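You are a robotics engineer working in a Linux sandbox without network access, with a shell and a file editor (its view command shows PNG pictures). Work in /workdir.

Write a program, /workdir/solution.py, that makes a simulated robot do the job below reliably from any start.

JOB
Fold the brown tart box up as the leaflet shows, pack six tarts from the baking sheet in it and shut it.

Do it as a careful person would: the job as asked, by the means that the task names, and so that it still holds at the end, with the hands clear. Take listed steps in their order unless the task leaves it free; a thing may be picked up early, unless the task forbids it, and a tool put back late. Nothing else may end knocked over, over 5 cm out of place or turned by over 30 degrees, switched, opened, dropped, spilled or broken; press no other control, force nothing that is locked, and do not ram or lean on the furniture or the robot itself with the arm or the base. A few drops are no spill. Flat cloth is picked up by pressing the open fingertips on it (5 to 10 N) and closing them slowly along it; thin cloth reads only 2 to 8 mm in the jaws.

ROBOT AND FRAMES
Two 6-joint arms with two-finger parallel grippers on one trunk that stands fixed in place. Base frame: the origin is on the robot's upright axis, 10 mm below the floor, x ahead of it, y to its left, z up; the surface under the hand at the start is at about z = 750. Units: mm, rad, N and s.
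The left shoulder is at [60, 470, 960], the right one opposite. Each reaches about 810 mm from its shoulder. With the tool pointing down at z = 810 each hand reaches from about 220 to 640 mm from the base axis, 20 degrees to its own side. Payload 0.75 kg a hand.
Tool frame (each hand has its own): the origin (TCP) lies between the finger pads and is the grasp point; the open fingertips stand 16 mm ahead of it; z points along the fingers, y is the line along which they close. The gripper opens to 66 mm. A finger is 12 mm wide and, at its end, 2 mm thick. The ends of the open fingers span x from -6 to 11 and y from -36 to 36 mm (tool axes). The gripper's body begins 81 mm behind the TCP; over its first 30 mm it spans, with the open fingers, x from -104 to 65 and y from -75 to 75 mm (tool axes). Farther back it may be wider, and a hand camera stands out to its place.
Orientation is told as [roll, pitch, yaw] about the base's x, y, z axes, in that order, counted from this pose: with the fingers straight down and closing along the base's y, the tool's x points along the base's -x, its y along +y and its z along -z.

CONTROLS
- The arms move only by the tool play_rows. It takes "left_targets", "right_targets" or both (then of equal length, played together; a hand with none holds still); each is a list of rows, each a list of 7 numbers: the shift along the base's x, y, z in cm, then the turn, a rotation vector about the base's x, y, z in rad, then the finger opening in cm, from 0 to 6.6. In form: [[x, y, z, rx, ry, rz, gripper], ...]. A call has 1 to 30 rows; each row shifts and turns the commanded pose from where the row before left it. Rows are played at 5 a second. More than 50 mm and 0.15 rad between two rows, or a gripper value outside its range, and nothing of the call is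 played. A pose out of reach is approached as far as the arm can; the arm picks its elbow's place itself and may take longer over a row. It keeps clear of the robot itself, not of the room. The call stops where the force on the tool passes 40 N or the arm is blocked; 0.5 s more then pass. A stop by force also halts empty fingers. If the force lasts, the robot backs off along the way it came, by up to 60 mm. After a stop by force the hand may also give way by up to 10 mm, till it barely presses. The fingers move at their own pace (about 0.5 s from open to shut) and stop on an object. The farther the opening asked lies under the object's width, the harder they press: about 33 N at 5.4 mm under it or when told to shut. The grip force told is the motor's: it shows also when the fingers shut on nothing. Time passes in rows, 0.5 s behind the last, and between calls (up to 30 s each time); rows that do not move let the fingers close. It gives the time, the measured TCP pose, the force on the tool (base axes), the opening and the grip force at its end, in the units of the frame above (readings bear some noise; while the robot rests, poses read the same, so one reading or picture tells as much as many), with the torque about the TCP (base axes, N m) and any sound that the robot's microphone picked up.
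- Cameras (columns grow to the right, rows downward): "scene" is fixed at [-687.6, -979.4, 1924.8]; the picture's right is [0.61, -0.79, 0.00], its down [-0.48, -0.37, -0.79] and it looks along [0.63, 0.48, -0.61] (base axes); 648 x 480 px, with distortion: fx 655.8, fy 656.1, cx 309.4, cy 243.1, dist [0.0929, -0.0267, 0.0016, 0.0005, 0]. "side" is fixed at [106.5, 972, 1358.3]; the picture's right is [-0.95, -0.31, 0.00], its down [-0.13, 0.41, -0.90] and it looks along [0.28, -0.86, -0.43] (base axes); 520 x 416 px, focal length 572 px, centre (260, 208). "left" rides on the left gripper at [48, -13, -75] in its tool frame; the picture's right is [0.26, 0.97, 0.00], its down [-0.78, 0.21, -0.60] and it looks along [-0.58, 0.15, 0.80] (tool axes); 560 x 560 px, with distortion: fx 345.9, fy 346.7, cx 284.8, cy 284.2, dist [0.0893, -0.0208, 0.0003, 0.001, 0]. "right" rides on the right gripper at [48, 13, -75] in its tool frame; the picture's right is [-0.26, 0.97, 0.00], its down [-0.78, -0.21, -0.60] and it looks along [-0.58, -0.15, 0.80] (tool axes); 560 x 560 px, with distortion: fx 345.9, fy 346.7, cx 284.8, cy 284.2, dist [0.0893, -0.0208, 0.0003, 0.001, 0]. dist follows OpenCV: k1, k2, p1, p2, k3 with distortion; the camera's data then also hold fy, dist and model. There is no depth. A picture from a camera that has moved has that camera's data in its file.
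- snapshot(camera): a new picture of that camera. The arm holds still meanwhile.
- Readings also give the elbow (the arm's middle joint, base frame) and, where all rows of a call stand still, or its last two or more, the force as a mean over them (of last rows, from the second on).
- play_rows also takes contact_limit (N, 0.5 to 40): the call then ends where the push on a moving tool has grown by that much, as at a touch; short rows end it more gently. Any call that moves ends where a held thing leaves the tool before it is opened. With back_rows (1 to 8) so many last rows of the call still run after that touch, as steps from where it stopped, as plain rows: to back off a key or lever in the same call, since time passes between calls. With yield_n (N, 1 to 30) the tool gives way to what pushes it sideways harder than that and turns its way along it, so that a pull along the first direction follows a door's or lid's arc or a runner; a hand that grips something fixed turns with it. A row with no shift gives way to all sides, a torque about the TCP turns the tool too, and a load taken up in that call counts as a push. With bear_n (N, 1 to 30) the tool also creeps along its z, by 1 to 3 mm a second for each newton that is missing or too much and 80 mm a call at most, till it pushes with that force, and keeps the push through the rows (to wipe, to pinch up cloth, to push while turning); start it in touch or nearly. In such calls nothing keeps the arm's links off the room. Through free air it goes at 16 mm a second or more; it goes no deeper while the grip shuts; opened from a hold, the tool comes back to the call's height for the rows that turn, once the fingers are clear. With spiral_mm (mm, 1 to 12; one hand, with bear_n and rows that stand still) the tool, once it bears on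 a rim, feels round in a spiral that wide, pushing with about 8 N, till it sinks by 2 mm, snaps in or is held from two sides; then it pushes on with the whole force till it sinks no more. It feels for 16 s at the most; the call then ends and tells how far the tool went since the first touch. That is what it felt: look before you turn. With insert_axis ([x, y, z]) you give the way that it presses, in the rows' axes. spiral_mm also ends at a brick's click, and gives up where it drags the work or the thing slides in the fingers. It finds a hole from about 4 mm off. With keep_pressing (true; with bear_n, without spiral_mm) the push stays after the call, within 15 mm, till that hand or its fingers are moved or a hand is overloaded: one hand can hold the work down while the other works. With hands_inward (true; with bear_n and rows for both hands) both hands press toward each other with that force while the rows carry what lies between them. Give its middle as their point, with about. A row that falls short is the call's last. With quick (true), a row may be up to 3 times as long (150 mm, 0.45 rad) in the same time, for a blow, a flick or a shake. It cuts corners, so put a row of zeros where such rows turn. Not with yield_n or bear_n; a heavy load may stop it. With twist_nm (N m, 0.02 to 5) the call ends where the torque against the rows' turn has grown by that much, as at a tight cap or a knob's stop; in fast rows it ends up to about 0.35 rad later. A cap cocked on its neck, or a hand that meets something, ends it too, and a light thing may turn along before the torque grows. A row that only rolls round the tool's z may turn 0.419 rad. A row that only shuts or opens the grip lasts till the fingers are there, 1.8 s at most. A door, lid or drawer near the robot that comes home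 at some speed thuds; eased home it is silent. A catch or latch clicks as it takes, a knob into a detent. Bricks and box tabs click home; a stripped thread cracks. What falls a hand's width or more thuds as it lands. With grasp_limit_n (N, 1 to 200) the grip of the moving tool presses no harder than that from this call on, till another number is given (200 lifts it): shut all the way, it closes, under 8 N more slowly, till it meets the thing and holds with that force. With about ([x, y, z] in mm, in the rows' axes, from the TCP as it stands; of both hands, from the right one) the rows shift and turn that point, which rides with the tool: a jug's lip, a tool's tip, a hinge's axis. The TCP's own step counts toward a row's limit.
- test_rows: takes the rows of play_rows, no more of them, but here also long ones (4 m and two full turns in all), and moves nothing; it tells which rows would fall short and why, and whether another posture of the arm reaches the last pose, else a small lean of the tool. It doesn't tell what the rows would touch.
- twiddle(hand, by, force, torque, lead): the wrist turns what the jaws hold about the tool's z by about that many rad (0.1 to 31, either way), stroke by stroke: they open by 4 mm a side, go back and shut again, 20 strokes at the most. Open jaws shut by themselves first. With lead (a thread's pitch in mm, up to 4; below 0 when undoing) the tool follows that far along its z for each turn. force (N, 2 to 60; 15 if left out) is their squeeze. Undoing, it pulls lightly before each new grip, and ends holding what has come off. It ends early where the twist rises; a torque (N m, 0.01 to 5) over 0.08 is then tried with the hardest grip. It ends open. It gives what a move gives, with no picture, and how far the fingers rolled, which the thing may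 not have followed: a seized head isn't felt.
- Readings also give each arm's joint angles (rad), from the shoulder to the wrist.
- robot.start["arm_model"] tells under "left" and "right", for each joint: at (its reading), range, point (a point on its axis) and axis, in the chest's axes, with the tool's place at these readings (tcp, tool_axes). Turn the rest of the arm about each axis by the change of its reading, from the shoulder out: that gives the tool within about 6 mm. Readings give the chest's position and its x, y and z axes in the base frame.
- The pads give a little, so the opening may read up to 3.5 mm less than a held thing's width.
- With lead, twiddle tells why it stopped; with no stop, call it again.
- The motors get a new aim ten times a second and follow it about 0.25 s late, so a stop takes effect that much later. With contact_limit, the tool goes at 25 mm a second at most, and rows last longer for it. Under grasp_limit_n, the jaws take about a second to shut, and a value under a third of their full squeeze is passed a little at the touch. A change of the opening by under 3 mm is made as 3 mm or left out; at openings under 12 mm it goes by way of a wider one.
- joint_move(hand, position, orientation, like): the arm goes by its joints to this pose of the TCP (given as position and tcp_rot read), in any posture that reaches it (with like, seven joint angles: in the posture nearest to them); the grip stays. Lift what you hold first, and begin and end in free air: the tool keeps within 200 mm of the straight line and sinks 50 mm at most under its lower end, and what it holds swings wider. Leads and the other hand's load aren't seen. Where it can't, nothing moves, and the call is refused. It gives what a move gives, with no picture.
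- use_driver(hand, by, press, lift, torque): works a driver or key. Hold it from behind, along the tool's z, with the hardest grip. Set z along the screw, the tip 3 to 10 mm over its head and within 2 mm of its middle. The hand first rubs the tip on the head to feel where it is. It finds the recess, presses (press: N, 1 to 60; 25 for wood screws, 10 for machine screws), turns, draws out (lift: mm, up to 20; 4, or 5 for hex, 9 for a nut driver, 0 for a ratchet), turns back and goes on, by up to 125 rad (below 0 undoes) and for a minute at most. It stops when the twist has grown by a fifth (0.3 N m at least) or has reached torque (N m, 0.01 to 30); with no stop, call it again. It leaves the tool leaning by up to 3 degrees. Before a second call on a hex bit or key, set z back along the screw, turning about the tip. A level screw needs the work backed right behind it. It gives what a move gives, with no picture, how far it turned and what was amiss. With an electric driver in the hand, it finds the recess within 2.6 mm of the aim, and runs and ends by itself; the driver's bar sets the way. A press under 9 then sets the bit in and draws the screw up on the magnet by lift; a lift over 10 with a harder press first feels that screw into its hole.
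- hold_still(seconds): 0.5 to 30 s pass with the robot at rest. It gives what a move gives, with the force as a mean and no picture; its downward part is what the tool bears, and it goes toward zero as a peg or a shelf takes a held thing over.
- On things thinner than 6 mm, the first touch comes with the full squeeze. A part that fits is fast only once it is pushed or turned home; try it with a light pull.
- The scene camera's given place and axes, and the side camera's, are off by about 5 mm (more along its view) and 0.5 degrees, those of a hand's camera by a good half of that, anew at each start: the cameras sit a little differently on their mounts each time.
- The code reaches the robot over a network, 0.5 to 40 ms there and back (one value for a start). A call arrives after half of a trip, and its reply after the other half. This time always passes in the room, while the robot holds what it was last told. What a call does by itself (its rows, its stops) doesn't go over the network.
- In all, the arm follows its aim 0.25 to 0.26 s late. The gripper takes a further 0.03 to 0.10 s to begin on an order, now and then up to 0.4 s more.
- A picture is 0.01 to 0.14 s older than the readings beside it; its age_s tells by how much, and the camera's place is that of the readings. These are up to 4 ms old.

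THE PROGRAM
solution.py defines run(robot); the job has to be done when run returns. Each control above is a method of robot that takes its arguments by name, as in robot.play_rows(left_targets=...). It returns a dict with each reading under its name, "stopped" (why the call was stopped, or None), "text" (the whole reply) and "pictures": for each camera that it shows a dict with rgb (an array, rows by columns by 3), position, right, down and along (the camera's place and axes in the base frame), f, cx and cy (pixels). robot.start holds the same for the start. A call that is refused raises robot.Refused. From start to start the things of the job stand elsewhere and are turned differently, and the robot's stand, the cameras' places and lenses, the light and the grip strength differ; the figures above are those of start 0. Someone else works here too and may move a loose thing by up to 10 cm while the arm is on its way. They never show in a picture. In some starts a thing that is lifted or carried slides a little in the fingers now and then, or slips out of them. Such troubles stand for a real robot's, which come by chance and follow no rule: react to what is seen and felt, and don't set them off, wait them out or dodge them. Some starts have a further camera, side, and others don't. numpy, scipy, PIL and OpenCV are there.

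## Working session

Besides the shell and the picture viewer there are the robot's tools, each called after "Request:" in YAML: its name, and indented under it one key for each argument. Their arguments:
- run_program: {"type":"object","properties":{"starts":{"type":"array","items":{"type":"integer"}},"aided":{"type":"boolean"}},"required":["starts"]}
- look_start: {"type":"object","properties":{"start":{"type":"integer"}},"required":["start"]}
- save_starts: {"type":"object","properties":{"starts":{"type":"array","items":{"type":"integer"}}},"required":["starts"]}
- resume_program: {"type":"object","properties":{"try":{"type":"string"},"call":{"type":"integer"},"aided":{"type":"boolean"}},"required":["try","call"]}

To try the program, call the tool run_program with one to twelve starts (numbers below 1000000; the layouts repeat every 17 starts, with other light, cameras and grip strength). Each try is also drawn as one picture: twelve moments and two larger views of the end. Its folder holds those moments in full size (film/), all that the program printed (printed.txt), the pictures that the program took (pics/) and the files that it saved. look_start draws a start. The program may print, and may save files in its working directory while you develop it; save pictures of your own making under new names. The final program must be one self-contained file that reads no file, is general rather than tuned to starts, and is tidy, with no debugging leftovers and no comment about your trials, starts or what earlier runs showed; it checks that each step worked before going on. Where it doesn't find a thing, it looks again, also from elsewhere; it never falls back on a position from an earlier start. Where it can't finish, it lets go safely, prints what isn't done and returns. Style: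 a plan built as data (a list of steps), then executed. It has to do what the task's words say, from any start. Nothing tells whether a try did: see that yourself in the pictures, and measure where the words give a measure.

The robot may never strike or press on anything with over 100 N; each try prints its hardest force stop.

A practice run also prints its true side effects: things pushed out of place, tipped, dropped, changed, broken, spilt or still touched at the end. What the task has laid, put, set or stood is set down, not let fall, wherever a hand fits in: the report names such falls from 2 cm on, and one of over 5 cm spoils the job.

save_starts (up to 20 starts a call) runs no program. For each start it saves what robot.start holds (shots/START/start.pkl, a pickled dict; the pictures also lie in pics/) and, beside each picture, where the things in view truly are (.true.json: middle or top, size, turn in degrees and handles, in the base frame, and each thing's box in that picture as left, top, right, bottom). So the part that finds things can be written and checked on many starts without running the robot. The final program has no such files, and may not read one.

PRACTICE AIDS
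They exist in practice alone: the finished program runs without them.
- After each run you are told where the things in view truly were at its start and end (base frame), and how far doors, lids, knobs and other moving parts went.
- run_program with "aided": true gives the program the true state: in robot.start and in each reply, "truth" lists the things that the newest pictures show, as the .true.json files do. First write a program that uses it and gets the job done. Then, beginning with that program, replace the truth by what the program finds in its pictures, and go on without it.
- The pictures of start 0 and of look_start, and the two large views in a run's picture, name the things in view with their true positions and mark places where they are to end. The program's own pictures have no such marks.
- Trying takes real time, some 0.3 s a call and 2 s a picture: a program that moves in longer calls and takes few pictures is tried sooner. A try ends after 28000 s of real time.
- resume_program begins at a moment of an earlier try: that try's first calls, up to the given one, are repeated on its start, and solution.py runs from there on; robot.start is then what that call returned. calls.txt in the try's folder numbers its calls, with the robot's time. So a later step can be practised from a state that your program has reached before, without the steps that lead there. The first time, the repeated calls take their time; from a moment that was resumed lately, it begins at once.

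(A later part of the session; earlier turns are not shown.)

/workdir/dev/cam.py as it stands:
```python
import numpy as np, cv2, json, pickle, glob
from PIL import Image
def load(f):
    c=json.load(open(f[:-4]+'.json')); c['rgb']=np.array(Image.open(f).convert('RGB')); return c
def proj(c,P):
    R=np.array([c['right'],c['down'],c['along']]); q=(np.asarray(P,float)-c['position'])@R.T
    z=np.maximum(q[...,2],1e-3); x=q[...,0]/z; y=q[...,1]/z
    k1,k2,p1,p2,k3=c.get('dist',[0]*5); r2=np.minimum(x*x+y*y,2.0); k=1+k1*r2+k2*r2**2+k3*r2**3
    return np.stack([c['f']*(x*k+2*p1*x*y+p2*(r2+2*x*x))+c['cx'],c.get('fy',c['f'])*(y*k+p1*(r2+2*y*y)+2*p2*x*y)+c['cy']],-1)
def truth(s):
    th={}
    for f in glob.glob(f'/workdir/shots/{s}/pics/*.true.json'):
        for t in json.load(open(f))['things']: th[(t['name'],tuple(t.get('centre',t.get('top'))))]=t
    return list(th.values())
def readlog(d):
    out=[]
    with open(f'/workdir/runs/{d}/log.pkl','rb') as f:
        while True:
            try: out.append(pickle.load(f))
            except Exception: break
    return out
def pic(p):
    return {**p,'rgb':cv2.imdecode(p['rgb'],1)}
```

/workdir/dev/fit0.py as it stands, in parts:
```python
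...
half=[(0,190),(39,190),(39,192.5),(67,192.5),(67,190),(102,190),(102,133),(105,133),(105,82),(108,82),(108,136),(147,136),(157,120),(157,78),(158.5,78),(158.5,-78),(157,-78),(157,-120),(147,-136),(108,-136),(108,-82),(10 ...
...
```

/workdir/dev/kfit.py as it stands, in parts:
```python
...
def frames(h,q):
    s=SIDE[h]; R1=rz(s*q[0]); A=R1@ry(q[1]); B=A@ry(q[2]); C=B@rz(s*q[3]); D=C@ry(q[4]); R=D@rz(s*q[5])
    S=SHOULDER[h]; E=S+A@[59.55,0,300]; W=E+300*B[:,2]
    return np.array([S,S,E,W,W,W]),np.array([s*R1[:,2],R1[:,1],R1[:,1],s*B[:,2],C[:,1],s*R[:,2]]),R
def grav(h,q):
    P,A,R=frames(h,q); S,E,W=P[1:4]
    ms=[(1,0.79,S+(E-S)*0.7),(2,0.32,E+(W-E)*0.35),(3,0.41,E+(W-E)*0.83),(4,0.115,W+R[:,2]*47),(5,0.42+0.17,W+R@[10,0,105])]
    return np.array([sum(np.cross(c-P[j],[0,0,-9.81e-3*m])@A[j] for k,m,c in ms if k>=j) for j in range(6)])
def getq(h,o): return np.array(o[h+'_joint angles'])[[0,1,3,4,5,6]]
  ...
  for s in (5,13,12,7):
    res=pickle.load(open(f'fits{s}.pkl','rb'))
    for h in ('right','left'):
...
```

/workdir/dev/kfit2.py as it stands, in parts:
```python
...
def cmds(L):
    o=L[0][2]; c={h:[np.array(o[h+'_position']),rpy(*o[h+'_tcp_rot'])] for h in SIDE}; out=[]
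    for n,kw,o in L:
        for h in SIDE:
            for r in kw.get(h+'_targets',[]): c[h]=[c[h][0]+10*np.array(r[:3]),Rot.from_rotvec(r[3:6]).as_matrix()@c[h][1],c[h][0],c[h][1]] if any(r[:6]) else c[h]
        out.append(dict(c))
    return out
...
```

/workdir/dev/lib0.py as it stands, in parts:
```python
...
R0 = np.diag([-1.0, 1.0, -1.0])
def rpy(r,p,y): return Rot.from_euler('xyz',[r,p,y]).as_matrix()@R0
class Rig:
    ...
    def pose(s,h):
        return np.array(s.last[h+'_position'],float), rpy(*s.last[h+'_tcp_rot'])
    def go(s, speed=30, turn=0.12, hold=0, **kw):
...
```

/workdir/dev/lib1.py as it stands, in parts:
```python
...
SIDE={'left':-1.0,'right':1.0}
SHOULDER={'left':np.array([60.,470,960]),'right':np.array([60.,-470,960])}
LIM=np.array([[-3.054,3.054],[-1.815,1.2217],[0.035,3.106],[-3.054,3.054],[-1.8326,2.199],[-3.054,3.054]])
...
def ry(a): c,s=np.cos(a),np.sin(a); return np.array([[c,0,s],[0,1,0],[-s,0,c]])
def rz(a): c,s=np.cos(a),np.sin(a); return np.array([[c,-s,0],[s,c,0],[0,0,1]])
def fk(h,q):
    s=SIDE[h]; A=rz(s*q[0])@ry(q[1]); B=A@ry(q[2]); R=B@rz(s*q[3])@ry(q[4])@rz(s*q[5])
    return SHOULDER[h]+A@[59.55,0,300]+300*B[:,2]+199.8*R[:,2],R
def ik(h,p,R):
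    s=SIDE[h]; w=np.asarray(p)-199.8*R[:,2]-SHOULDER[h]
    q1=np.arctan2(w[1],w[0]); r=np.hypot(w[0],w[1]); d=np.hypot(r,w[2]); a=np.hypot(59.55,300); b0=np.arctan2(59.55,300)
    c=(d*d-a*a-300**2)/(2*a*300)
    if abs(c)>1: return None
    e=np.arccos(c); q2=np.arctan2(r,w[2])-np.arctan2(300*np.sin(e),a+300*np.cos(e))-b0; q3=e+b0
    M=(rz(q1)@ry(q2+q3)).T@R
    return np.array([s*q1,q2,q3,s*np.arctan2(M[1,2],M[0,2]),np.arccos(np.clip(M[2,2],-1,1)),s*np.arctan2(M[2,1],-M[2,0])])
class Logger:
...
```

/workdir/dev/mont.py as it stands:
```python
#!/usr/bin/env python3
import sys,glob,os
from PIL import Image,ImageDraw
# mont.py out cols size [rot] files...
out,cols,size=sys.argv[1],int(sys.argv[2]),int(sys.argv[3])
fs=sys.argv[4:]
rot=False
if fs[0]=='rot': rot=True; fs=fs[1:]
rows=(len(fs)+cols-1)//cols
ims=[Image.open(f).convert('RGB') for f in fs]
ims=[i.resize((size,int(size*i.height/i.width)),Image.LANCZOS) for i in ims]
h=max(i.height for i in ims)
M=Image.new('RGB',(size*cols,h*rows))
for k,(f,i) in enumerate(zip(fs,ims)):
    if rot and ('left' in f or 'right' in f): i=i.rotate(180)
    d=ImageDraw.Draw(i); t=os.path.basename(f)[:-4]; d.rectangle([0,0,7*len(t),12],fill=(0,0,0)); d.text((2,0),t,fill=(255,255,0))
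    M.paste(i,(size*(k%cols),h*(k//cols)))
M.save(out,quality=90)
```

```bash
cd /workdir/dev && cat > sfit.py <<'E'
from kfit2 import *
for s in (5,13,12,7):
    L=readlog(f'003_start{s}'); CM=cmds(L)
    for h in SIDE:
        E=[];Gv=[];Dr=[];Tq=[]
        for i,(n,kw,o) in enumerate(L):
            if h+'_targets' not in kw or len(kw[h+'_targets'])<3 or any(kw[h+'_targets'][-1][:6]): continue
            cm=CM[i][h]; qc=ik(h,*cm[:2]); dq=qc-ik(h,*cm[2:]); q=getq(h,o)
            P,A,R=frames(h,q); p=fk(h,q)[0]
            E.append(q-qc); Gv.append(grav(h,q)); Dr.append(dq); Tq.append(np.cross(A,p-P)@o[h+'_ft_force']/1000+A@o[h+'_moment'])
        E,Gv,Dr,Tq=map(np.array,(E,Gv,Dr,Tq))
        print(s,h)
        for j in range(6):
            ok=abs(Dr[:,j])>0.006
            A=np.c_[np.ones(len(E)),Gv[:,j],np.sign(Dr[:,j])][ok]
            x=np.linalg.solve(A.T@A+1e-3*np.eye(3),A.T@E[ok,j]); x2=np.linalg.solve(A.T@A+1e-3*np.eye(3),A.T@Tq[ok,j])
            B=np.c_[np.ones(len(E)),Gv[:,j],E[:,j]]; x3=np.linalg.lstsq(B,Tq[:,j],rcond=None)[0]
            if s in(5,13): print('  j',j,'err mrad: const,g,dir',x*1000,'res',np.std(A@x-E[ok,j]).round(4),'| meanG',Gv[:,j].mean().round(2),'| torque',x2,'| tq~(1,g,e)',x3,np.std(B@x3-Tq[:,j]).round(2))
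        if s==5 and h=='right': print(np.c_[E*1000,Dr*1000,Tq*10,Gv[:,1:3]*10].round(0).astype(int)[:16])
E
python3 sfit.py
```

```text
5 left
  j 0 err mrad: const,g,dir [ 0.15  0.   -0.81] res 0.0036 | meanG 0.0 | torque [ 0.31  0.   -0.02] | tq~(1,g,e) [ 0.22  0.   16.45] 0.88
  j 1 err mrad: const,g,dir [ 13.59  -1.19 -12.1 ] res 0.0058 | meanG 7.5 | torque [-0.34  0.13 -0.19] | tq~(1,g,e) [-0.72  0.17 21.86] 0.73
  j 2 err mrad: const,g,dir [12.95 -1.49 -7.61] res 0.0099 | meanG 3.24 | torque [ 3.05 -0.94 -2.08] | tq~(1,g,e) [-10.61   3.13  94.59] 1.63
  j 3 err mrad: const,g,dir [-9.86 30.15 -7.42] res 0.0136 | meanG -0.19 | torque [ 0.07  0.43 -0.03] | tq~(1,g,e) [ 0.05  0.61 -3.37] 0.19
  j 4 err mrad: const,g,dir [-0.46 28.86 -4.12] res 0.0076 | meanG -0.04 | torque [0.57 2.3  1.35] | tq~(1,g,e) [  0.48   4.2  -51.7 ] 1.69
  j 5 err mrad: const,g,dir [   7.73 -297.75   -3.14] res 0.0169 | meanG -0.01 | torque [ 0.    0.84 -0.02] | tq~(1,g,e) [ 0.01 -0.38 -0.97] 0.05
5 right
  j 0 err mrad: const,g,dir [-3.56  0.   -0.11] res 0.0109 | meanG 0.0 | torque [0.03 0.   0.1 ] | tq~(1,g,e) [ 0.01  0.   -9.96] 0.55
  j 1 err mrad: const,g,dir [-45.45   6.49 -14.48] res 0.0083 | meanG 5.84 | torque [-1.5   0.35 -0.39] | tq~(1,g,e) [ 0.12  0.14 33.69] 0.72
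  j 2 err mrad: const,g,dir [ 50.7  -14.36  -9.32] res 0.0142 | meanG 3.09 | torque [ 0.73 -0.16 -2.35] | tq~(1,g,e) [-8.34  2.77 60.41] 1.99
  j 3 err mrad: const,g,dir [ 3.46 44.93 -4.82] res 0.0214 | meanG -0.1 | torque [-0.06  0.02 -0.08] | tq~(1,g,e) [-0.01  0.4  -1.9 ] 0.24
  j 4 err mrad: const,g,dir [ 6.28 16.65 -0.88] res 0.013 | meanG -0.04 | torque [-0.    0.29  0.37] | tq~(1,g,e) [ 0.44  1.41 -5.07] 1.62
  j 5 err mrad: const,g,dir [  2.3  -73.37   2.08] res 0.0226 | meanG -0.0 | torque [0.01 0.05 0.  ] | tq~(1,g,e) [ 0.01 -0.02 -0.17] 0.03
[[  13  -32   -2  -32    5   46  -94   17   22   62  -22  -20    0  -12  -15    3   -2    0   45   29]
 [  14   -2   -7  -21   22   14   80  135 -266  -90  215  189    2    9   36    2   22    0   68   34]
 [   9   13  -36  -29   48   22   35  103 -136   45   -4   87    6   18   37   -2   30    0   89   35]
 [  11   -7   -3  -27    4   40 -112  -11   58   -4   67 -113  -12    4  -24    2  -21    0   59   24]
 [  -7    0   -8   13   18   -7   21  -41   33  -35  -38  -91    1   -2  -29    0  -17    0   46   31]
 [   1  -20   28  -10  -10    3   16   83 -136   24   35  149    1   12   35    0   24    0   68   33]
 [  12   -5   -1  -36   29   24   53   30  -27   13  -73  169    7   11   35   -2   26   -1   79   36]
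 [   1   -2   16    5   -4    2  -29  -30   81  -68  -72 -106    2    0  -31   -1  -18    1   58   29]
 [  -4  -26   35    6  -16   -2   28   35  -79   87   80  -81    9    7   30   -4   17    0   63   32]
 [ -14  -43    7    8   16   16 -215   51    9  -57   72  -69   -1   -6   -7    5    0    0   28   19]
 [ -11    5  -13   26   22    4   50  117 -236  -67  114  -65    6   10   31    1   26    0   74   32]
 [ -13  -21   -1   32    6  -37   26   42   77 -127  -45   85    5  -13  -12   -3    0    0   69   27]
 [ -13  -10    5   29   10  -37  -53  -62   89   86  -88    1    5    1  -26   -1  -14   -1   43   25]
 [  -2  -28   36   -2  -21  -14    7   72 -110   -1  106   93   -7    6   30    5   16    0   65   27]
 [   7   18    0  -24    9    1  -33   -2  -45   23   10   92   -4   20   14   -1   -1    0   69   34]
 [   6  -17   32  -13  -15    6   50   92  -97   -2   -8  -64   -7   14   39   -1   28    0   83   33]]
13 left
  j 0 err mrad: const,g,dir [5.87 0.   0.15] res 0.0029 | meanG 0.0 | torque [ 0.11  0.   -0.22] | tq~(1,g,e) [   0.67    0.   -101.42] 0.94
  j 1 err mrad: const,g,dir [ 41.14  -3.61 -12.28] res 0.0099 | meanG 8.29 | torque [0.58 0.01 0.39] | tq~(1,g,e) [  2.54  -0.2  -24.78] 0.84
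  j 2 err mrad: const,g,dir [280.47 -82.21 -12.65] res 0.0159 | meanG 3.45 | torque [-3.42  1.1  -2.96] | tq~(1,g,e) [-32.81   9.66  63.01] 2.62
  j 3 err mrad: const,g,dir [-21.36  19.37  -5.01] res 0.0115 | meanG -0.15 | torque [ 0.05  0.27 -0.1 ] | tq~(1,g,e) [0.13 0.3  3.2 ] 0.23
  j 4 err mrad: const,g,dir [ 1.49 93.73 -4.14] res 0.014 | meanG 0.14 | torque [ 0.1   0.13 -0.01] | tq~(1,g,e) [ 0.13 -1.48 26.52] 2.53
  j 5 err mrad: const,g,dir [  19.77 -130.04    0.98] res 0.0148 | meanG -0.01 | torque [-0.01 -0.88 -0.01] | tq~(1,g,e) [ 0.   -0.99 -0.89] 0.05
13 right
  j 0 err mrad: const,g,dir [-5.53  0.   -1.62] res 0.0073 | meanG 0.0 | torque [ 0.04  0.   -0.23] | tq~(1,g,e) [ 0.02  0.   -6.21] 0.55
  j 1 err mrad: const,g,dir [-22.06   3.37 -11.34] res 0.0103 | meanG 5.78 | torque [-1.54  0.35 -0.49] | tq~(1,g,e) [-0.5   0.18 33.67] 0.7
  j 2 err mrad: const,g,dir [ 35.24 -10.79 -11.28] res 0.018 | meanG 2.99 | torque [ 2.07 -0.64 -1.81] | tq~(1,g,e) [-4.86  1.68 31.62] 1.86
  j 3 err mrad: const,g,dir [11.3  60.9  -1.36] res 0.0136 | meanG -0.1 | torque [ 0.03  0.11 -0.01] | tq~(1,g,e) [ 0.04  0.18 -0.77] 0.18
  j 4 err mrad: const,g,dir [13.87 25.88 -5.32] res 0.0167 | meanG -0.09 | torque [0.04 0.   1.12] | tq~(1,g,e) [  0.33  -1.11 -20.73] 1.34
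  j 5 err mrad: const,g,dir [  -5.46 -446.49    0.34] res 0.0204 | meanG -0.0 | torque [-0.01  0.58 -0.  ] | tq~(1,g,e) [-0.01  0.78  0.22] 0.03
12 left
12 right
7 left
7 right
```

```bash
cd /workdir && cat >> dev/lib1.py <<'E'
_dbg=open('dbg.txt','w') if os.path.exists('printed.txt') else None
if _dbg:
    def print(*a): _dbg.write(' '.join(map(str,a))+'\n'); _dbg.flush()
E
cat > dev/e3.py <<'E'
def run(robot):
    robot=Logger(robot); r=Rig(robot)
    p=np.array([400.,-200,800]); R=rpy(0,0,0)
    r.go(right=(p,R,0))
    def step(d,**kw):
        o=robot.play_rows(right_targets=[[v/10 for v in x]+[0,0,0,0] for x in d],**kw); r.last=o
        r.cmd['right'][0]=r.cmd['right'][0]+np.sum(d,0); c=r.cmd['right'][0]
        q=np.array(o['right_joint angles'])[[0,1,3,4,5,6]]
        print(d[0],len(d),kw,o['clock'],'cmd',c,'err',r.pose('right')[0]-c,'dq',((q-ik('right',c,R))*1000).round(),o['right_ft_force'],o['stopped'])
    step([[0,0,0]]); step([[0,0,0]]*10); step([[0,0,0]]*10)
    for ax in (2,0):
        e=np.eye(3)[ax]
        for sg in (1,-1):
            for i in range(8): step([list(map(float,2*sg*e))])
        for sg in (1,-1):
            step([list(map(float,1*sg*e))]*20)
        for sg in (1,-1):
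            step([list(map(float,20*sg*e))])
    for i in range(20): step([[0,0,-3.]])
    step([[0,0,0]]*10)
    for i in range(12): step([[0,0,3.]])
    step([[0,0,20.]])
    step([[0,0,-3.]]*20,contact_limit=4); print(r.last['text'])
    for i in range(4): step([[0,0,5.]])
    step([[0,0,0.]]*15,bear_n=3); print(r.last['text'])
    for i in range(4): step([[0,0,5.]])
E
cat dev/lib0.py dev/lib1.py dev/e3.py > solution.py
```

```text
(no output)
```

Request:
run_program:
  starts: [5]
  aided: true

```text
start 5: the program ran to its end; ended at 89 s after 88 calls; force stops 0; side effects: none; picture: runs/004_start5/film.png
truly, at the start (base frame, mm): brown tart box middle [398.0, -130.0, 742.0], turned -178.0 degrees; tart middle [463.0, 313.0, 754.0], turned 78.0 degrees; brown tart box inside top [398.0, -132.0, 743.0], turned -178.0 degrees; tart middle [568.0, 272.0, 754.0], turned 41.0 degrees; tart middle [594.0, 202.0, 754.0], turned -33.0 degrees; tart middle [543.0, 341.0, 754.0], turned 115.0 degrees; tart middle [515.0, 173.0, 754.0], turned -70.0 degrees; tart middle [489.0, 243.0, 754.0], turned 4.0 degrees; brown tart box front wall middle [395.0, -23.0, 742.0], turned to -0.0 degrees (shut 90.0, open 0.0); brown tart box wall top middle [394.0, 6.0, 742.0], turned to -0.0 degrees (shut 90.0, open 0.0); brown tart box inner wall middle [393.0, 34.0, 742.0], turned to -0.0 degrees (shut 90.0, open 0.0); brown tart box right front ear middle [263.0, -27.0, 742.0], turned to -0.0 degrees (shut 90.0, open 0.0); brown tart box right side middle [266.0, -134.0, 742.0], turned to 0.0 degrees (shut 90.0, open 0.0); baking sheet middle [529.0, 257.0, 745.0], turned 20.0 degrees; brown tart box left front ear middle [527.0, -19.0, 742.0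], turned to -0.0 degrees (shut 90.0, open 0.0); brown tart box left side middle [530.0, -126.0, 742.0], turned to 0.0 degrees (shut 90.0, open 0.0)
truly, at the end (base frame, mm): brown tart box middle [399.0, -130.0, 742.0], turned -178.0 degrees; tart middle [463.0, 313.0, 754.0], turned 78.0 degrees; brown tart box inside top [399.0, -131.0, 743.0], turned -178.0 degrees; tart middle [568.0, 272.0, 754.0], turned 41.0 degrees; tart middle [594.0, 202.0, 754.0], turned -33.0 degrees; tart middle [543.0, 341.0, 754.0], turned 115.0 degrees; tart middle [515.0, 173.0, 754.0], turned -70.0 degrees; tart middle [489.0, 243.0, 754.0], turned 4.0 degrees; brown tart box back wall middle [402.0, -237.0, 742.0], turned to -0.0 degrees (shut 90.0, open 0.0); brown tart box right back ear middle [270.0, -240.0, 742.0], turned to 0.0 degrees (shut 90.0, open 0.0); brown tart box lid middle [405.0, -339.0, 742.0], turned to 0.0 degrees (shut 90.0, open 0.0); brown tart box left back ear middle [534.0, -232.0, 742.0], turned to 0.0 degrees (shut 90.0, open 0.0); brown tart box right side middle [267.0, -134.0, 742.0], turned to 0.0 degrees (shut 90.0, open 0.0); brown tart box left side middle [531.0, -125.0, 742.0], turned to 0.0 degrees (shut 90.0, open 0.0); brown tart box right lid wing middle [284.0, -346.0, 742.0], turned to 0.0 degrees (shut 90.0, open 0.0); brown tart box front wall middle [395.0, -22.0, 742.0], turned to 0.0 degrees (shut 90.0, open 0.0)
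truly, parts that move: brown tart box front wall turns from 90 (shut) to 0 (open) degrees: -0 at the start, -0 to -0 on the way, 0 at the end; brown tart box wall top turns from 90 (shut) to 0 (open) degrees: -0 at the start, -0 to -0 on the way, -0 at the end; brown tart box inner wall turns from 90 (shut) to 0 (open) degrees: -0 at the start, -0 to -0 on the way, -0 at the end; brown tart box right front ear turns from 90 (shut) to 0 (open) degrees: -0 at the start, -0 to -0 on the way, -0 at the end; brown tart box right side turns from 90 (shut) to 0 (open) degrees: 0 at the start, 0 to 0 on the way, 0 at the end; brown tart box left front ear turns from 90 (shut) to 0 (open) degrees: -0 at the start, -0 to -0 on the way, -0 at the end; brown tart box left side turns from 90 (shut) to 0 (open) degrees: 0 at the start, 0 to 0 on the way, 0 at the end; brown tart box back wall turns from 90 (shut) to 0 (open) degrees: -0 at the start, -0 to 0.1 on the way, -0 at the end
```

```bash
cd /workdir; cat runs/004_start5/dbg.txt | grep -v '^left\|^chest' | tr -s ' '
```

```text
right t 2.4 cmd [ 400. -200. 800.] err [-0.4 -0.4 10.3] rot [ 0.92 -0.4 0. ] F [0.9, 2.1, 2.7] gap 0.0
[0, 0, 0] 1 {} 3.1 cmd [ 400. -200. 800.] err [-0.7 -0.5 9.9] dq [ -4. -29. 14. 12. 2. -13.] [1.7, 1.4, 4.1] None
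[0, 0, 0] 10 {} 5.6 cmd [ 400. -200. 800.] err [-0.7 -0.5 9.9] dq [ -4. -29. 14. 12. 2. -13.] [0.5, 0.9, 3.0] None
[0, 0, 0] 10 {} 8.2 cmd [ 400. -200. 800.] err [-0.7 -0.5 9.9] dq [ -4. -29. 14. 12. 2. -13.] [1.2, 0.9, 3.7] None
[0.0, 0.0, 2.0] 1 {} 8.9 cmd [ 400. -200. 802.] err [-0.7 -0.5 7.9] dq [ -4. -25. 15. 12. -3. -15.] [0.9, 0.9, 2.0] None
[0.0, 0.0, 2.0] 1 {} 9.6 cmd [ 400. -200. 804.] err [-0.7 -0.5 5.9] dq [ -4. -21. 16. 12. -8. -15.] [1.1, 0.6, 1.5] None
[0.0, 0.0, 2.0] 1 {} 10.3 cmd [ 400. -200. 806.] err [-1.2 -1.2 3.9] dq [ -4. -17. 17. 12. -8. -15.] [2.3, 1.9, -1.1] None
[0.0, 0.0, 2.0] 1 {} 11.0 cmd [ 400. -200. 808.] err [-2.4 -1.7 1.8] dq [ -4. -13. 18. 12. -8. -15.] [1.3, 1.9, -1.4] None
[0.0, 0.0, 2.0] 1 {} 11.7 cmd [ 400. -200. 810.] err [-3.1 -2.5 -0.1] dq [ -4. -9. 19. 12. -9. -15.] [1.2, 1.5, -2.8] None
[0.0, 0.0, 2.0] 1 {} 12.4 cmd [ 400. -200. 812.] err [-4. -3.1 -2.1] dq [ -4. -5. 20. 12. -8. -15.] [2.0, 1.8, -3.7] None
[0.0, 0.0, 2.0] 1 {} 13.2 cmd [ 400. -200. 814.] err [-4.3 -3.7 -3.9] dq [ -4. -1. 21. 12. -10. -15.] [3.2, 3.1, -4.8] None
[0.0, 0.0, 2.0] 1 {} 13.9 cmd [ 400. -200. 816.] err [-5.2 -4.2 -5.2] dq [ -4. -1. 22. 12. -10. -15.] [2.2, 2.8, -6.3] None
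[-0.0, -0.0, -2.0] 1 {} 14.6 cmd [ 400. -200. 814.] err [-5.2 -4.2 -2.7] dq [ -4. -5. 21. 12. -3. -15.] [5.2, 4.6, -4.7] None
[-0.0, -0.0, -2.0] 1 {} 15.3 cmd [ 400. -200. 812.] err [-4.6 -3.5 -0.8] dq [ -4. -9. 20. 12. -1. -15.] [3.4, 2.7, -2.0] None
[-0.0, -0.0, -2.0] 1 {} 16.0 cmd [ 400. -200. 810.] err [-3.9 -3.4 1.2] dq [ -4. -13. 19. 12. 0. -15.] [2.6, 2.1, -0.9] None
[-0.0, -0.0, -2.0] 1 {} 16.7 cmd [ 400. -200. 808.] err [-2.8 -2.2 3.2] dq [ -4. -17. 18. 12. -3. -15.] [3.4, 3.4, 0.7] None
[-0.0, -0.0, -2.0] 1 {} 17.4 cmd [ 400. -200. 806.] err [-1.8 -1.4 5.4] dq [ -4. -21. 17. 12. -3. -15.] [2.6, 1.9, 2.0] None
[-0.0, -0.0, -2.0] 1 {} 18.2 cmd [ 400. -200. 804.] err [-1.2 -1. 7.3] dq [ -4. -25. 16. 12. -3. -15.] [1.6, 1.6, 3.8] None
[-0.0, -0.0, -2.0] 1 {} 18.9 cmd [ 400. -200. 802.] err [-1. -1. 8.2] dq [ -4. -29. 17. 12. -3. -15.] [1.2, 0.3, 3.9] None
[-0.0, -0.0, -2.0] 1 {} 19.6 cmd [ 400. -200. 800.] err [-0.9 -1. 8.5] dq [ -4. -28. 18. 12. -4. -15.] [1.3, 0.9, 2.4] None
[0.0, 0.0, 1.0] 20 {} 24.1 cmd [ 400. -200. 820.] err [-6.7 -5. -6.9] dq [ -4. -0. 29. 12. -11. -15.] [-0.1, 0.0, -5.9] None
[-0.0, -0.0, -1.0] 20 {} 28.6 cmd [ 400. -200. 800.] err [-1.7 -1.2 8.5] dq [ -4. -29. 18. 12. -0. -15.] [1.2, 0.4, 2.9] None
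[0.0, 0.0, 20.0] 1 {} 29.4 cmd [ 400. -200. 820.] err [-6.5 -5.1 -6.1] dq [ -4. -2. 29. 12. -11. -15.] [-0.1, 0.5, -5.1] None
[-0.0, -0.0, -20.0] 1 {} 30.1 cmd [ 400. -200. 800.] err [-1.5 -1.2 9.1] dq [ -4. -29. 18. 12. -0. -17.] [-0.5, 1.0, 3.3] None
[2.0, 0.0, 0.0] 1 {} 30.8 cmd [ 402. -200. 800.] err [-3.4 -2.2 7.3] dq [ -3. -30. 25. 12. -4. -14.] [-2.8, -2.6, 2.1] None
[2.0, 0.0, 0.0] 1 {} 31.5 cmd [ 404. -200. 800.] err [-4.6 -3.5 4.9] dq [ -4. -27. 31. 12. -7. -14.] [-7.1, -6.0, 1.2] None
[2.0, 0.0, 0.0] 1 {} 32.2 cmd [ 406. -200. 800.] err [-4.6 -2.6 5.6] dq [ -3. -29. 31. 12. -9. -14.] [-6.9, -5.2, 0.6] None
[2.0, 0.0, 0.0] 1 {} 32.9 cmd [ 408. -200. 800.] err [-5.1 -3. 5.1] dq [ -2. -30. 34. 12. -11. -14.] [-7.2, -5.6, 1.9] None
[2.0, 0.0, 0.0] 1 {} 33.6 cmd [ 410. -200. 800.] err [-4.6 -3.5 5.2] dq [ -4. -30. 33. 12. -11. -15.] [-6.7, -6.1, 1.5] None
[2.0, 0.0, 0.0] 1 {} 34.4 cmd [ 412. -200. 800.] err [-4.8 -2.4 5.2] dq [ -1. -27. 30. 12. -9. -13.] [-7.9, -5.5, 1.0] None
[2.0, 0.0, 0.0] 1 {} 35.1 cmd [ 414. -200. 800.] err [-5.2 -2.3 4.7] dq [ -1. -28. 32. 12. -13. -13.] [-7.0, -5.4, 1.4] None
[2.0, 0.0, 0.0] 1 {} 35.8 cmd [ 416. -200. 800.] err [-5.1 -2.9 5. ] dq [ -3. -29. 32. 12. -12. -15.] [-7.1, -5.6, 0.8] None
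[-2.0, -0.0, -0.0] 1 {} 36.5 cmd [ 414. -200. 800.] err [-3.1 -2.9 5. ] dq [ -6. -24. 24. 12. -8. -18.] [-3.1, -2.3, 2.0] None
[-2.0, -0.0, -0.0] 1 {} 37.2 cmd [ 412. -200. 800.] err [-1. -2.8 5. ] dq [ -8. -20. 16. 12. -4. -20.] [3.2, 2.0, 1.4] None
[-2.0, -0.0, -0.0] 1 {} 37.9 cmd [ 410. -200. 800.] err [-1.9 -3.3 2.8] dq [ -8. -16. 17. 12. -4. -20.] [5.4, 4.2, -0.8] None
[-2.0, -0.0, -0.0] 1 {} 38.7 cmd [ 408. -200. 800.] err [-2. -3.7 1.2] dq [ -9. -12. 16. 12. -4. -21.] [6.1, 4.3, -1.2] None
[-2.0, -0.0, -0.0] 1 {} 39.4 cmd [ 406. -200. 800.] err [-2.8 -4.1 -0.6] dq [ -9. -8. 17. 12. -4. -21.] [6.7, 4.4, -2.0] None
[-2.0, -0.0, -0.0] 1 {} 40.1 cmd [ 404. -200. 800.] err [-2.1 -4.3 -1.7] dq [ -9. -4. 15. 12. -2. -19.] [7.4, 6.3, -3.1] None
[-2.0, -0.0, -0.0] 1 {} 40.8 cmd [ 402. -200. 800.] err [-2.8 -5.2 -3.2] dq [-10. -0. 16. 12. -2. -20.] [8.6, 6.5, -3.9] None
[-2.0, -0.0, -0.0] 1 {} 41.5 cmd [ 400. -200. 800.] err [-2.3 -4.7 -3. ] dq [-10. -0. 13. 12. -0. -20.] [8.9, 6.3, -4.6] None
[1.0, 0.0, 0.0] 20 {} 46.0 cmd [ 420. -200. 800.] err [-4.6 -2.7 4.7] dq [ -3. -27. 31. 12. -12. -16.] [-8.3, -5.4, 0.6] None
[-1.0, -0.0, -0.0] 20 {} 50.5 cmd [ 400. -200. 800.] err [-2.5 -4.4 -2.8] dq [-10. -0. 13. 12. -0. -20.] [7.9, 5.8, -4.0] None
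[20.0, 0.0, 0.0] 1 {} 51.3 cmd [ 420. -200. 800.] err [-4.4 -2.8 4.7] dq [ -3. -27. 31. 14. -12. -14.] [-6.6, -4.8, 1.5] None
[-20.0, -0.0, -0.0] 1 {} 52.0 cmd [ 400. -200. 800.] err [-3.1 -2.8 -3.1] dq [ -6. 2. 11. 12. -0. -18.] [8.0, 6.1, -4.0] None
[0, 0, -3.0] 1 {} 52.9 cmd [ 400. -200. 797.] err [-3.8 -3.4 -1.8] dq [ -6. -6. 17. 12. -4. -10.] [7.7, 4.4, -3.1] None
[0, 0, -3.0] 1 {} 53.6 cmd [ 400. -200. 794.] err [-2.6 -2.9 1.3] dq [ -6. -11. 17. 10. -3. -8.] [6.0, 3.6, -1.3] None
[0, 0, -3.0] 1 {} 54.3 cmd [ 400. -200. 791.] err [-1.5 -2.2 4.4] dq [ -6. -17. 16. 10. -1. -8.] [2.9, 3.1, 1.2] None
[0, 0, -3.0] 1 {} 55.0 cmd [ 400. -200. 788.] err [-0.9 -1.5 7. ] dq [ -6. -23. 15. 10. 1. -8.] [2.2, 2.3, 1.6] None
[0, 0, -3.0] 1 {} 55.8 cmd [ 400. -200. 785.] err [-0.5 -1.4 9.2] dq [ -6. -30. 16. 10. -0. -8.] [0.9, 1.1, 4.0] None
[0, 0, -3.0] 1 {} 56.5 cmd [ 400. -200. 782.] err [-1. -1.6 8.3] dq [ -6. -29. 21. 10. -5. -8.] [1.5, 0.8, 2.3] None
[0, 0, -3.0] 1 {} 57.2 cmd [ 400. -200. 779.] err [-1. -1.5 8.4] dq [ -6. -29. 20. 10. -3. -8.] [0.2, 0.5, 4.4] None
[0, 0, -3.0] 1 {} 57.9 cmd [ 400. -200. 776.] err [-0.7 -1.6 8.5] dq [ -6. -29. 20. 10. -3. -8.] [0.4, 1.1, 4.1] None
[0, 0, -3.0] 1 {} 58.6 cmd [ 400. -200. 773.] err [-0.6 -1.4 8.3] dq [ -6. -28. 19. 10. -2. -8.] [0.6, 1.4, 3.7] None
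[0, 0, -3.0] 1 {} 59.4 cmd [ 400. -200. 770.] err [-0.6 -1.4 8.4] dq [ -6. -28. 19. 10. -4. -8.] [1.7, 0.5, 3.0] None
[0, 0, -3.0] 1 {} 60.1 cmd [ 400. -200. 767.] err [-0.9 -1.7 8.5] dq [ -6. -30. 20. 12. -6. -8.] [2.3, 2.0, 2.4] None
[0, 0, -3.0] 1 {} 60.9 cmd [ 400. -200. 764.] err [-1.3 -1.8 8.7] dq [ -6. -32. 23. 12. -6. -8.] [1.9, 1.1, 3.4] None
[0, 0, -3.0] 1 {} 61.6 cmd [ 400. -200. 761.] err [-1.8 -2.4 7.7] dq [ -6. -30. 23. 12. -2. -8.] [-1.0, -1.1, 3.3] None
[0, 0, -3.0] 1 {} 62.3 cmd [ 400. -200. 758.] err [-1.5 -2.3 7.5] dq [ -6. -27. 23. 12. -4. -8.] [0.5, -0.6, 3.4] None
[0, 0, -3.0] 1 {} 63.0 cmd [ 400. -200. 755.] err [-1.1 -1.9 8.6] dq [ -6. -31. 23. 12. -7. -8.] [1.6, 0.7, 3.6] None
[0, 0, -3.0] 1 {} 63.7 cmd [ 400. -200. 752.] err [-1.6 -2.1 8. ] dq [ -6. -29. 24. 12. -5. -8.] [0.3, 0.3, 5.4] None
[0, 0, -3.0] 1 {} 64.5 cmd [ 400. -200. 749.] err [-1.2 -1.8 10.9] dq [ -6. -36. 24. 10. -1. -8.] [-1.6, -1.7, 11.4] None
[0, 0, -3.0] 1 {} 65.2 cmd [ 400. -200. 746.] err [-1.1 -1.8 13.8] dq [ -6. -44. 24. 10. 6. -8.] [-4.3, -5.6, 18.2] None
[0, 0, -3.0] 1 {} 65.9 cmd [ 400. -200. 743.] err [-0.7 -1.9 16.8] dq [ -6. -51. 25. 10. 10. -10.] [-6.4, -6.4, 24.2] None
[0, 0, -3.0] 1 {} 66.6 cmd [ 400. -200. 740.] err [-0.1 -1.3 19.6] dq [ -6. -58. 25. 10. 13. -10.] [-7.6, -6.6, 30.7] None
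[0, 0, 0] 10 {} 69.1 cmd [ 400. -200. 740.] err [ 0.3 -1. 19.6] dq [ -6. -58. 25. 10. 10. -11.] [-7.8, -6.8, 31.3] None
[0, 0, 3.0] 1 {} 69.8 cmd [ 400. -200. 743.] err [ 0.3 -0.9 16.7] dq [ -6. -51. 25. 10. 3. -11.] [-5.3, -4.8, 25.2] None
[0, 0, 3.0] 1 {} 70.5 cmd [ 400. -200. 746.] err [ 0.3 -0.9 13.8] dq [ -6. -44. 24. 10. -3. -11.] [-2.3, -3.0, 17.9] None
[0, 0, 3.0] 1 {} 71.3 cmd [ 400. -200. 749.] err [ 0.3 -0.9 10.8] dq [ -6. -36. 24. 10. -10. -11.] [-1.8, -1.3, 13.2] None
[0, 0, 3.0] 1 {} 72.0 cmd [ 400. -200. 752.] err [ 0.2 -0.9 7.9] dq [ -6. -29. 24. 10. -15. -11.] [-0.2, -0.2, 8.7] None
[0, 0, 3.0] 1 {} 72.7 cmd [ 400. -200. 755.] err [-0.5 -1.5 5.3] dq [ -4. -22. 23. 10. -17. -10.] [2.1, 1.6, 3.4] None
[0, 0, 3.0] 1 {} 73.4 cmd [ 400. -200. 758.] err [-2.2 -2.7 2.1] dq [ -4. -15. 23. 10. -14. -10.] [2.1, 1.5, -2.3] None
[0, 0, 3.0] 1 {} 74.1 cmd [ 400. -200. 761.] err [-3.1 -3.3 -0.7] dq [ -4. -9. 23. 10. -14. -10.] [4.2, 4.2, -4.5] None
[0, 0, 3.0] 1 {} 74.8 cmd [ 400. -200. 764.] err [-4.5 -4.5 -4.1] dq [ -4. -2. 23. 10. -11. -10.] [3.5, 3.3, -5.9] None
[0, 0, 3.0] 1 {} 75.6 cmd [ 400. -200. 767.] err [-4.6 -4.4 -4.2] dq [ -6. -2. 24. 10. -13. -10.] [5.9, 3.6, -6.5] None
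[0, 0, 3.0] 1 {} 76.3 cmd [ 400. -200. 770.] err [-5.1 -4.9 -4.6] dq [ -6. -0. 24. 10. -11. -10.] [3.6, 3.7, -5.7] None
[0, 0, 3.0] 1 {} 77.0 cmd [ 400. -200. 773.] err [-5.1 -5.1 -4.9] dq [ -6. -0. 24. 10. -11. -10.] [3.6, 2.5, -6.6] None
[0, 0, 3.0] 1 {} 77.7 cmd [ 400. -200. 776.] err [-5.3 -5.3 -4.9] dq [ -6. -1. 25. 10. -12. -10.] [3.5, 2.6, -6.0] None
[0, 0, 20.0] 1 {} 78.4 cmd [ 400. -200. 796.] err [-6.7 -6.4 -6.6] dq [ -6. -2. 30. 10. -11. -10.] [0.2, -0.4, -5.9] None
[0, 0, -3.0] 20 {'contact_limit': 4} 80.1 cmd [ 400. -200. 736.] err [-3.5 -3.6 54. ] dq [ -6. -138. 26. 10. 110. -10.] [-2.1, -1.6, -0.7] stopped in row 6 (right hand): the force on the tool changed by as much as was asked; the commanded pose now lies on the row's line, as far along as the tool got
clock: 80.1
right_position: [396.5, -203.6, 790.0]
right_tcp_rot: [0.009, 0.002, -0.005]
right_ft_force: [-2.1, -1.6, -0.7]
right_moment: [0.16, -0.2, 0.05]
right_finger_gap: 0.0
right_gripper_force: 25.2
right_joint angles: [0.665, 0.532, 0.0, 1.763, 0.01, 0.845, 0.661]
right_elbow: [219.9, -343.9, 1187.9]
right joints allow a turn about the tool's z of: [2.269, -3.665]
stopped in row 6 (right hand): the force on the tool changed by as much as was asked; the commanded pose now lies on the row's line, as far along as the tool got
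[0, 0, 5.0] 1 {} 80.8 cmd [ 400. -200. 741.] err [-5.8 -5.6 48.9] dq [ -6. -126. 25. 10. 113. -10.] [-2.8, -2.2, -3.6] None
[0, 0, 5.0] 1 {} 81.5 cmd [ 400. -200. 746.] err [-6.9 -6.5 44.8] dq [ -6. -114. 20. 10. 116. -10.] [-0.6, -0.5, -5.7] None
[0, 0, 5.0] 1 {} 82.2 cmd [ 400. -200. 751.] err [-7.2 -6.5 43.8] dq [ -6. -110. 19. 10. 116. -10.] [-0.7, 0.1, -6.2] None
[0, 0, 5.0] 1 {} 83.0 cmd [ 400. -200. 756.] err [-7.2 -6.7 43.9] dq [ -6. -109. 16. 10. 115. -10.] [0.1, -0.4, -6.3] None
[0, 0, 0.0] 15 {'bear_n': 3} 86.5 cmd [ 400. -200. 756.] err [-1.3 -1.9 36.3] dq [ -6. -91. 16. 10. 65. -10.] [-0.4, -0.4, 3.6] None
clock: 86.5
right_position: [398.7, -201.9, 792.3]
right_tcp_rot: [0.014, -0.005, -0.005]
right_ft_force: [-0.4, -0.4, 3.6]
right_mean force: [-1.11, -0.83, 0.36]
right_moment: [-0.21, 0.22, 0.05]
right_finger_gap: 0.0
right_gripper_force: 25.5
right_joint angles: [0.665, 0.531, 0.0, 1.756, 0.01, 0.845, 0.661]
right_elbow: [220.4, -345.0, 1188.9]
right joints allow a turn about the tool's z of: [2.269, -3.665]
[0, 0, 5.0] 1 {} 87.2 cmd [ 400. -200. 761.] err [-1.5 -2.1 31.3] dq [ -6. -80. 16. 10. 55. -10.] [1.9, 0.8, -0.5] None
[0, 0, 5.0] 1 {} 87.9 cmd [ 400. -200. 766.] err [-3.5 -3.8 26.4] dq [ -6. -68. 16. 10. 56. -10.] [2.8, 2.0, -3.3] None
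[0, 0, 5.0] 1 {} 88.6 cmd [ 400. -200. 771.] err [-4.7 -4.6 23.1] dq [ -6. -61. 17. 10. 56. -10.] [4.1, 2.8, -6.0] None
[0, 0, 5.0] 1 {} 89.3 cmd [ 400. -200. 776.] err [-5.6 -5.2 22.7] dq [ -6. -60. 18. 10. 58. -10.] [3.8, 1.8, -6.3] None
```

```bash
cd /workdir
cd dev && cat > mkcal.py <<'E'
from kfit import *
out={}
for s in (5,13,12,7):
    res=pickle.load(open(f'fits{s}.pkl','rb'))
    for h in ('right','left'):
        D=[];mm=[]
        for F in res:
            if F['h']!=h: continue
            o=F['last']; p,R=np.array(o[h+'_position']),rpy(*o[h+'_tcp_rot']); q=ik(h,p,R); c=F['c']; Rc=np.array([c['right'],c['down'],c['along']]).T
            mm.append(np.r_[R.T@(c['position']-p),Rot.from_matrix(R.T@Rc).as_rotvec()])
            if F['n']<100 or F['n']<0.75*F['nall']: continue
            D.append((q,F,np.linalg.inv(np.linalg.cholesky(F['cov']*1.0+np.diag([.5**2]*3+[.001**2]*3)))))
        m0=np.mean(mm,0)
        def f(x):
            o=[]
            for q,F,Wh in D:
                p,R=fk(h,q+x[:6]); p,R=p+x[6:9]+R@(m0[:3]+x[9:12]),R@Rot.from_rotvec(x[12:]).as_matrix()@Rot.from_rotvec(m0[3:]).as_matrix()
                o.append(Wh@np.r_[(p-F['C'])@F['Y']-F['T'][1],Rot.from_matrix(F['Y'].T@R@F['T'][0]).as_rotvec()])
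            return np.concatenate(o)
        sg=np.array([.05]*6+[3]*6+[.005]*3)
        x=least_squares(lambda z:np.r_[f(z*sg),z],np.zeros(15),loss='soft_l1',f_scale=2).x*sg
        out.setdefault(int(round(F['C'][0])),{})[h]=x.round(5).tolist()
open('cal.py','w').write('CAL='+repr(out)+'\n')
E
python3 mkcal.py; cat > lib2.py <<'E'
def frames(h,q):
    s=SIDE[h]; R1=rz(s*q[0]); A=R1@ry(q[1]); B=A@ry(q[2]); C=B@rz(s*q[3]); D=C@ry(q[4]); R=D@rz(s*q[5])
    S=SHOULDER[h]; E=S+A@[59.55,0,300]; W=E+300*B[:,2]
    return np.array([S,S,E,W,W,W]),np.array([s*R1[:,2],R1[:,1],R1[:,1],s*B[:,2],C[:,1],s*R[:,2]]),R
def grav(h,q):
    P,A,R=frames(h,q); S,E,W=P[1:4]
    ms=[(1,0.79,S+(E-S)*0.7),(2,0.32,E+(W-E)*0.35),(3,0.41,E+(W-E)*0.83),(4,0.115,W+R[:,2]*47),(5,0.59,W+R@[10,0,105])]
    return np.array([sum(np.cross(c-P[j],[0,0,-9.81e-3*m])@A[j] for k,m,c in ms if k>=j) for j in range(6)])
def ikn(h,p,R,near):
    q=ik(h,p,R)
    if q is None: raise ValueError('out of reach')
    c=[q]+[np.r_[q[:3],q[3]+a,-q[4],q[5]+b] for a in (np.pi,-np.pi) for b in (np.pi,-np.pi)]
    c=[x for x in c if (x>LIM[:,0]).all() and (x<LIM[:,1]).all()]
    if not c: raise ValueError('joint limit %s'%q)
    return min(c,key=lambda x:np.abs(x-near)@[1,1,1,2,1,1])
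KP=np.array([60,390,330,15,55,15.])
class Arm:
    def __init__(s,h,cal):
        s.h=h; s.cal=np.array(cal); s.dir=np.zeros(6)
        s.th=np.zeros((6,4)); s.th[:,2]=-np.array([3.5,14,8,15,6,15])*1e-3
        s.P=np.array([np.diag([.005,b,.004,c])**2 for b,c in ((0,0),(.002,.001),(.008,.002),(.03,.01),(.02,.005),(0,0))])
    def read(s,o):
        q=np.array(o[s.h+'_joint angles'])[[0,1,3,4,5,6]]
        s.q=ikn(s.h,np.array(o[s.h+'_position']),fk(s.h,q)[1],q); s.gap=o[s.h+'_finger_gap']; s.F=np.array(o[s.h+'_ft_force'])
    def tip(s,q=None):
        p,R=fk(s.h,(s.q if q is None else q)+s.cal[:6]); return p+s.cal[6:9]+16*R[:,2],R
    def solve(s,p,R,near): return ikn(s.h,p-16*R[:,2]-s.cal[6:9],R,near)-s.cal[:6]
    def feat(s,q,d):
        g=grav(s.h,q); return np.c_[np.ones(6),g,d,d*(abs(g)-[0,6,3,0,0,0])]
    def learn(s,qc,moved):
        X=s.feat(s.q,s.dir)
        for j in np.flatnonzero(moved):
            k=s.P[j]@X[j]/(X[j]@s.P[j]@X[j]+.002**2); s.th[j]+=k*(s.q[j]-qc[j]-s.th[j]@X[j]); s.P[j]-=np.outer(k,X[j]@s.P[j])
class Rig2:
    def __init__(s,robot):
        s.robot=robot; s.last=robot.start; s.truth={}; s.note(robot.start)
        s.arm={h:Arm(h,CAL[KEY][h]) for h in SIDE}
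        for a in s.arm.values():
            a.read(robot.start); a.g=66
            p=np.array(robot.start[a.h+'_position'])+[0,0,15]; e=robot.start[a.h+'_tcp_rot']
            a.read(robot.joint_move(hand=a.h,position=p.tolist(),orientation=e)); a.aim=(p,rpy(*e)); a.want=a.tip()
    def note(s,o):
        for t in o.get('truth',[]): s.truth[t['name'][15:] if t['name'].startswith('brown') else t['name']]=t
    def frame(s):
        b=s.truth['']; s.C=np.array(b['centre'][:2]+[TZ]); s.Y=rz(np.radians(b['yaw']-180))
    def state(s):
        b=s.truth['']
        return f"box {b['centre']} {b['yaw']} t{b['tilt']} "+' '.join(f"{''.join(w[0] for w in k.split()).upper()}={t['now']:.0f}" for k,t in s.truth.items() if abs(t.get('now',0))>=0.5)
    def playq(s,Q,learn=False,quiet=False,**kw):
        rows={}; n=max(map(len,Q.values())); aims={}
        for h,path in Q.items():
            a=s.arm[h]; prev=a.q; out=[]; a.run=np.zeros(6)
            for q,g,f in path+[path[-1]]*(n-len(path)):
                d=np.where(abs(q-prev)>2e-4,np.sign(q-prev),a.dir); a.run=np.where(d==a.dir,a.run,0)+abs(q-prev); a.dir=d; prev=np.where(abs(q-prev)>2e-4,q,prev)
                P,A,R=frames(h,q)
                a.qc=q-(a.feat(q,a.dir)*a.th).sum(1)+np.cross(A,fk(h,q)[0]+16*R[:,2]-P)@f/1000/KP
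                out.append((*fk(h,a.qc),g))
            aims[h]=out; rows[h]=[]; a.g=g
        for k in range(n):
            st={h:(aims[h][k][0]-s.arm[h].aim[0],Rot.from_matrix(aims[h][k][1]@s.arm[h].aim[1].T).as_rotvec()) for h in Q}
            m=int(max(max(np.linalg.norm(d)/48,np.linalg.norm(r)/.145) for d,r in st.values()))+1
            for h,(d,r) in st.items(): rows[h]+=[np.r_[d/10/m,r/m,aims[h][k][2]/10].tolist()]*m; s.arm[h].aim=aims[h][k][:2]
        for i in range(0,len(rows[h]),30):
            o=s.last=s.robot.play_rows(**{h+'_targets':r[i:i+30] for h,r in rows.items()},**kw); s.note(o)
            if o['stopped']: print('STOP',o['stopped'])
            for l in o['text'].split('\n'):
                if not l.startswith(('left_','right_','clock','chest','right joints','left joints')): print('   TEXT',l)
        for a in s.arm.values(): a.read(o)
        for h in Q:
            a=s.arm[h]
            if learn: a.learn(a.qc,a.run>0.03)
            p,R=a.tip()
            if not quiet: print(f"#{s.robot.n} {h[0]}",((p-s.C)@s.Y).round(1),'e',((p-a.want[0])@s.Y).round(1),'F',(a.F@s.Y).round(),'g',a.gap,o[h+'_gripper_force'],s.state())
    def fly(s,h,p,R,g,**kw):
        a=s.arm[h]; a.want=(s.C+s.Y@p,s.Y@R); q=a.solve(*a.want,np.array([0,0,1,0,1,0.])); n=int(max(np.abs(q-a.q).max()/.13,np.linalg.norm(a.tip()[0]-a.want[0])/40))+1
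        s.playq({h:[(a.q+(q-a.q)*(k+1)/n,g,np.zeros(3)) for k in range(n)]},learn=True,**kw)
    def path(s,h,W,v=6,w=0.06,**kw):
        a=s.arm[h]; q=a.q; Q=[]; g0=a.g
        for p,R,g,*f in W:
            p0,Ra=a.want; a.want=p1,Rb=s.C+s.Y@p,s.Y@R; r=Rot.from_matrix(Rb@Ra.T).as_rotvec(); n=int(max(np.linalg.norm(p1-p0)/v,np.linalg.norm(r)/w))+1
            for k in range(1,n+1):
                q=a.solve(p0+(p1-p0)*k/n,Rot.from_rotvec(r*k/n).as_matrix()@Ra,q); Q.append((q,g0+(g-g0)*k/n,s.Y@(f[0] if f else np.zeros(3))))
            g0=g
        s.playq({h:Q},**kw)
    def snap(s,*cs):
        for c in cs: s.note(s.robot.snapshot(camera=c))
        print(f'#{s.robot.n} snap',s.state())
def tool(yaw,tilt=0,toward=0):
    """camera side faces away from yaw (deg); the fingers lean so that they point toward azimuth `toward`"""
    t=np.radians(toward)
    return Rot.from_rotvec(np.radians(tilt)*np.array([np.sin(t),-np.cos(t),0])).as_matrix()@rz(np.radians(yaw))@R0
A3=lambda *v:np.array(v,float)
E
cat > e4.py <<'E'
KEY=398; TZ=740.3
def run(robot):
    robot=Logger(robot); r=Rig2(robot); r.frame()
    for p,y,t in (([0,-100,200],0,10),([60,-250,120],30,30),([-50,0,220],-20,0),([0,-200,100],10,20)):
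        r.fly('right',A3(*p),tool(y,t,90),66)
    for p,y,t in (([0,300,200],0,10),([60,150,120],30,30),([-50,250,220],-20,0),([0,50,100],10,30)):
        r.fly('left',A3(*p),tool(y,t,-90),66)
    RL=tool(-70,35,-70)
    r.fly('left',A3(0,0,40),RL,40); r.path('left',[(A3(0,0,12),RL,40)]); r.path('left',[(A3(0,0,3),RL,40,A3(0,0,-10))],v=3)
    r.snap('scene','left')
    R=tool(0,45,90); D=A3(0,0,-3)
    r.fly('right',A3(0,-345,40),R,0); r.path('right',[(A3(0,-345,10),R,0)]); r.path('right',[(A3(0,-345,1),R,0,D)],v=3)
    for y in (-335,-330,-325,-320,-315,-310,-305): r.path('right',[(A3(0,y,1),R,0,D)],v=2)
    r.snap('scene','left')
    for z in (5,10,15,20): r.path('right',[(A3(0,-305,z),R,0)],v=2)
    r.snap('scene','left')
    for y in (-295,-285,-275): r.path('right',[(A3(0,y,20),R,0)],v=2)
    r.snap('scene','left')
    r.path('right',[(A3(0,-345,20),R,0)],v=4)
    r.snap('scene','left')
    for i in range(3): r.note(robot.hold_still(seconds=4)); print(r.state())
    r.snap('scene','left')
E
cat > mk.sh <<'E'
cd /workdir/dev; cat lib0.py lib1.py cal.py lib2.py $1 > ../solution.py
E
sh mk.sh e4.py
```

```text
(no output)
```

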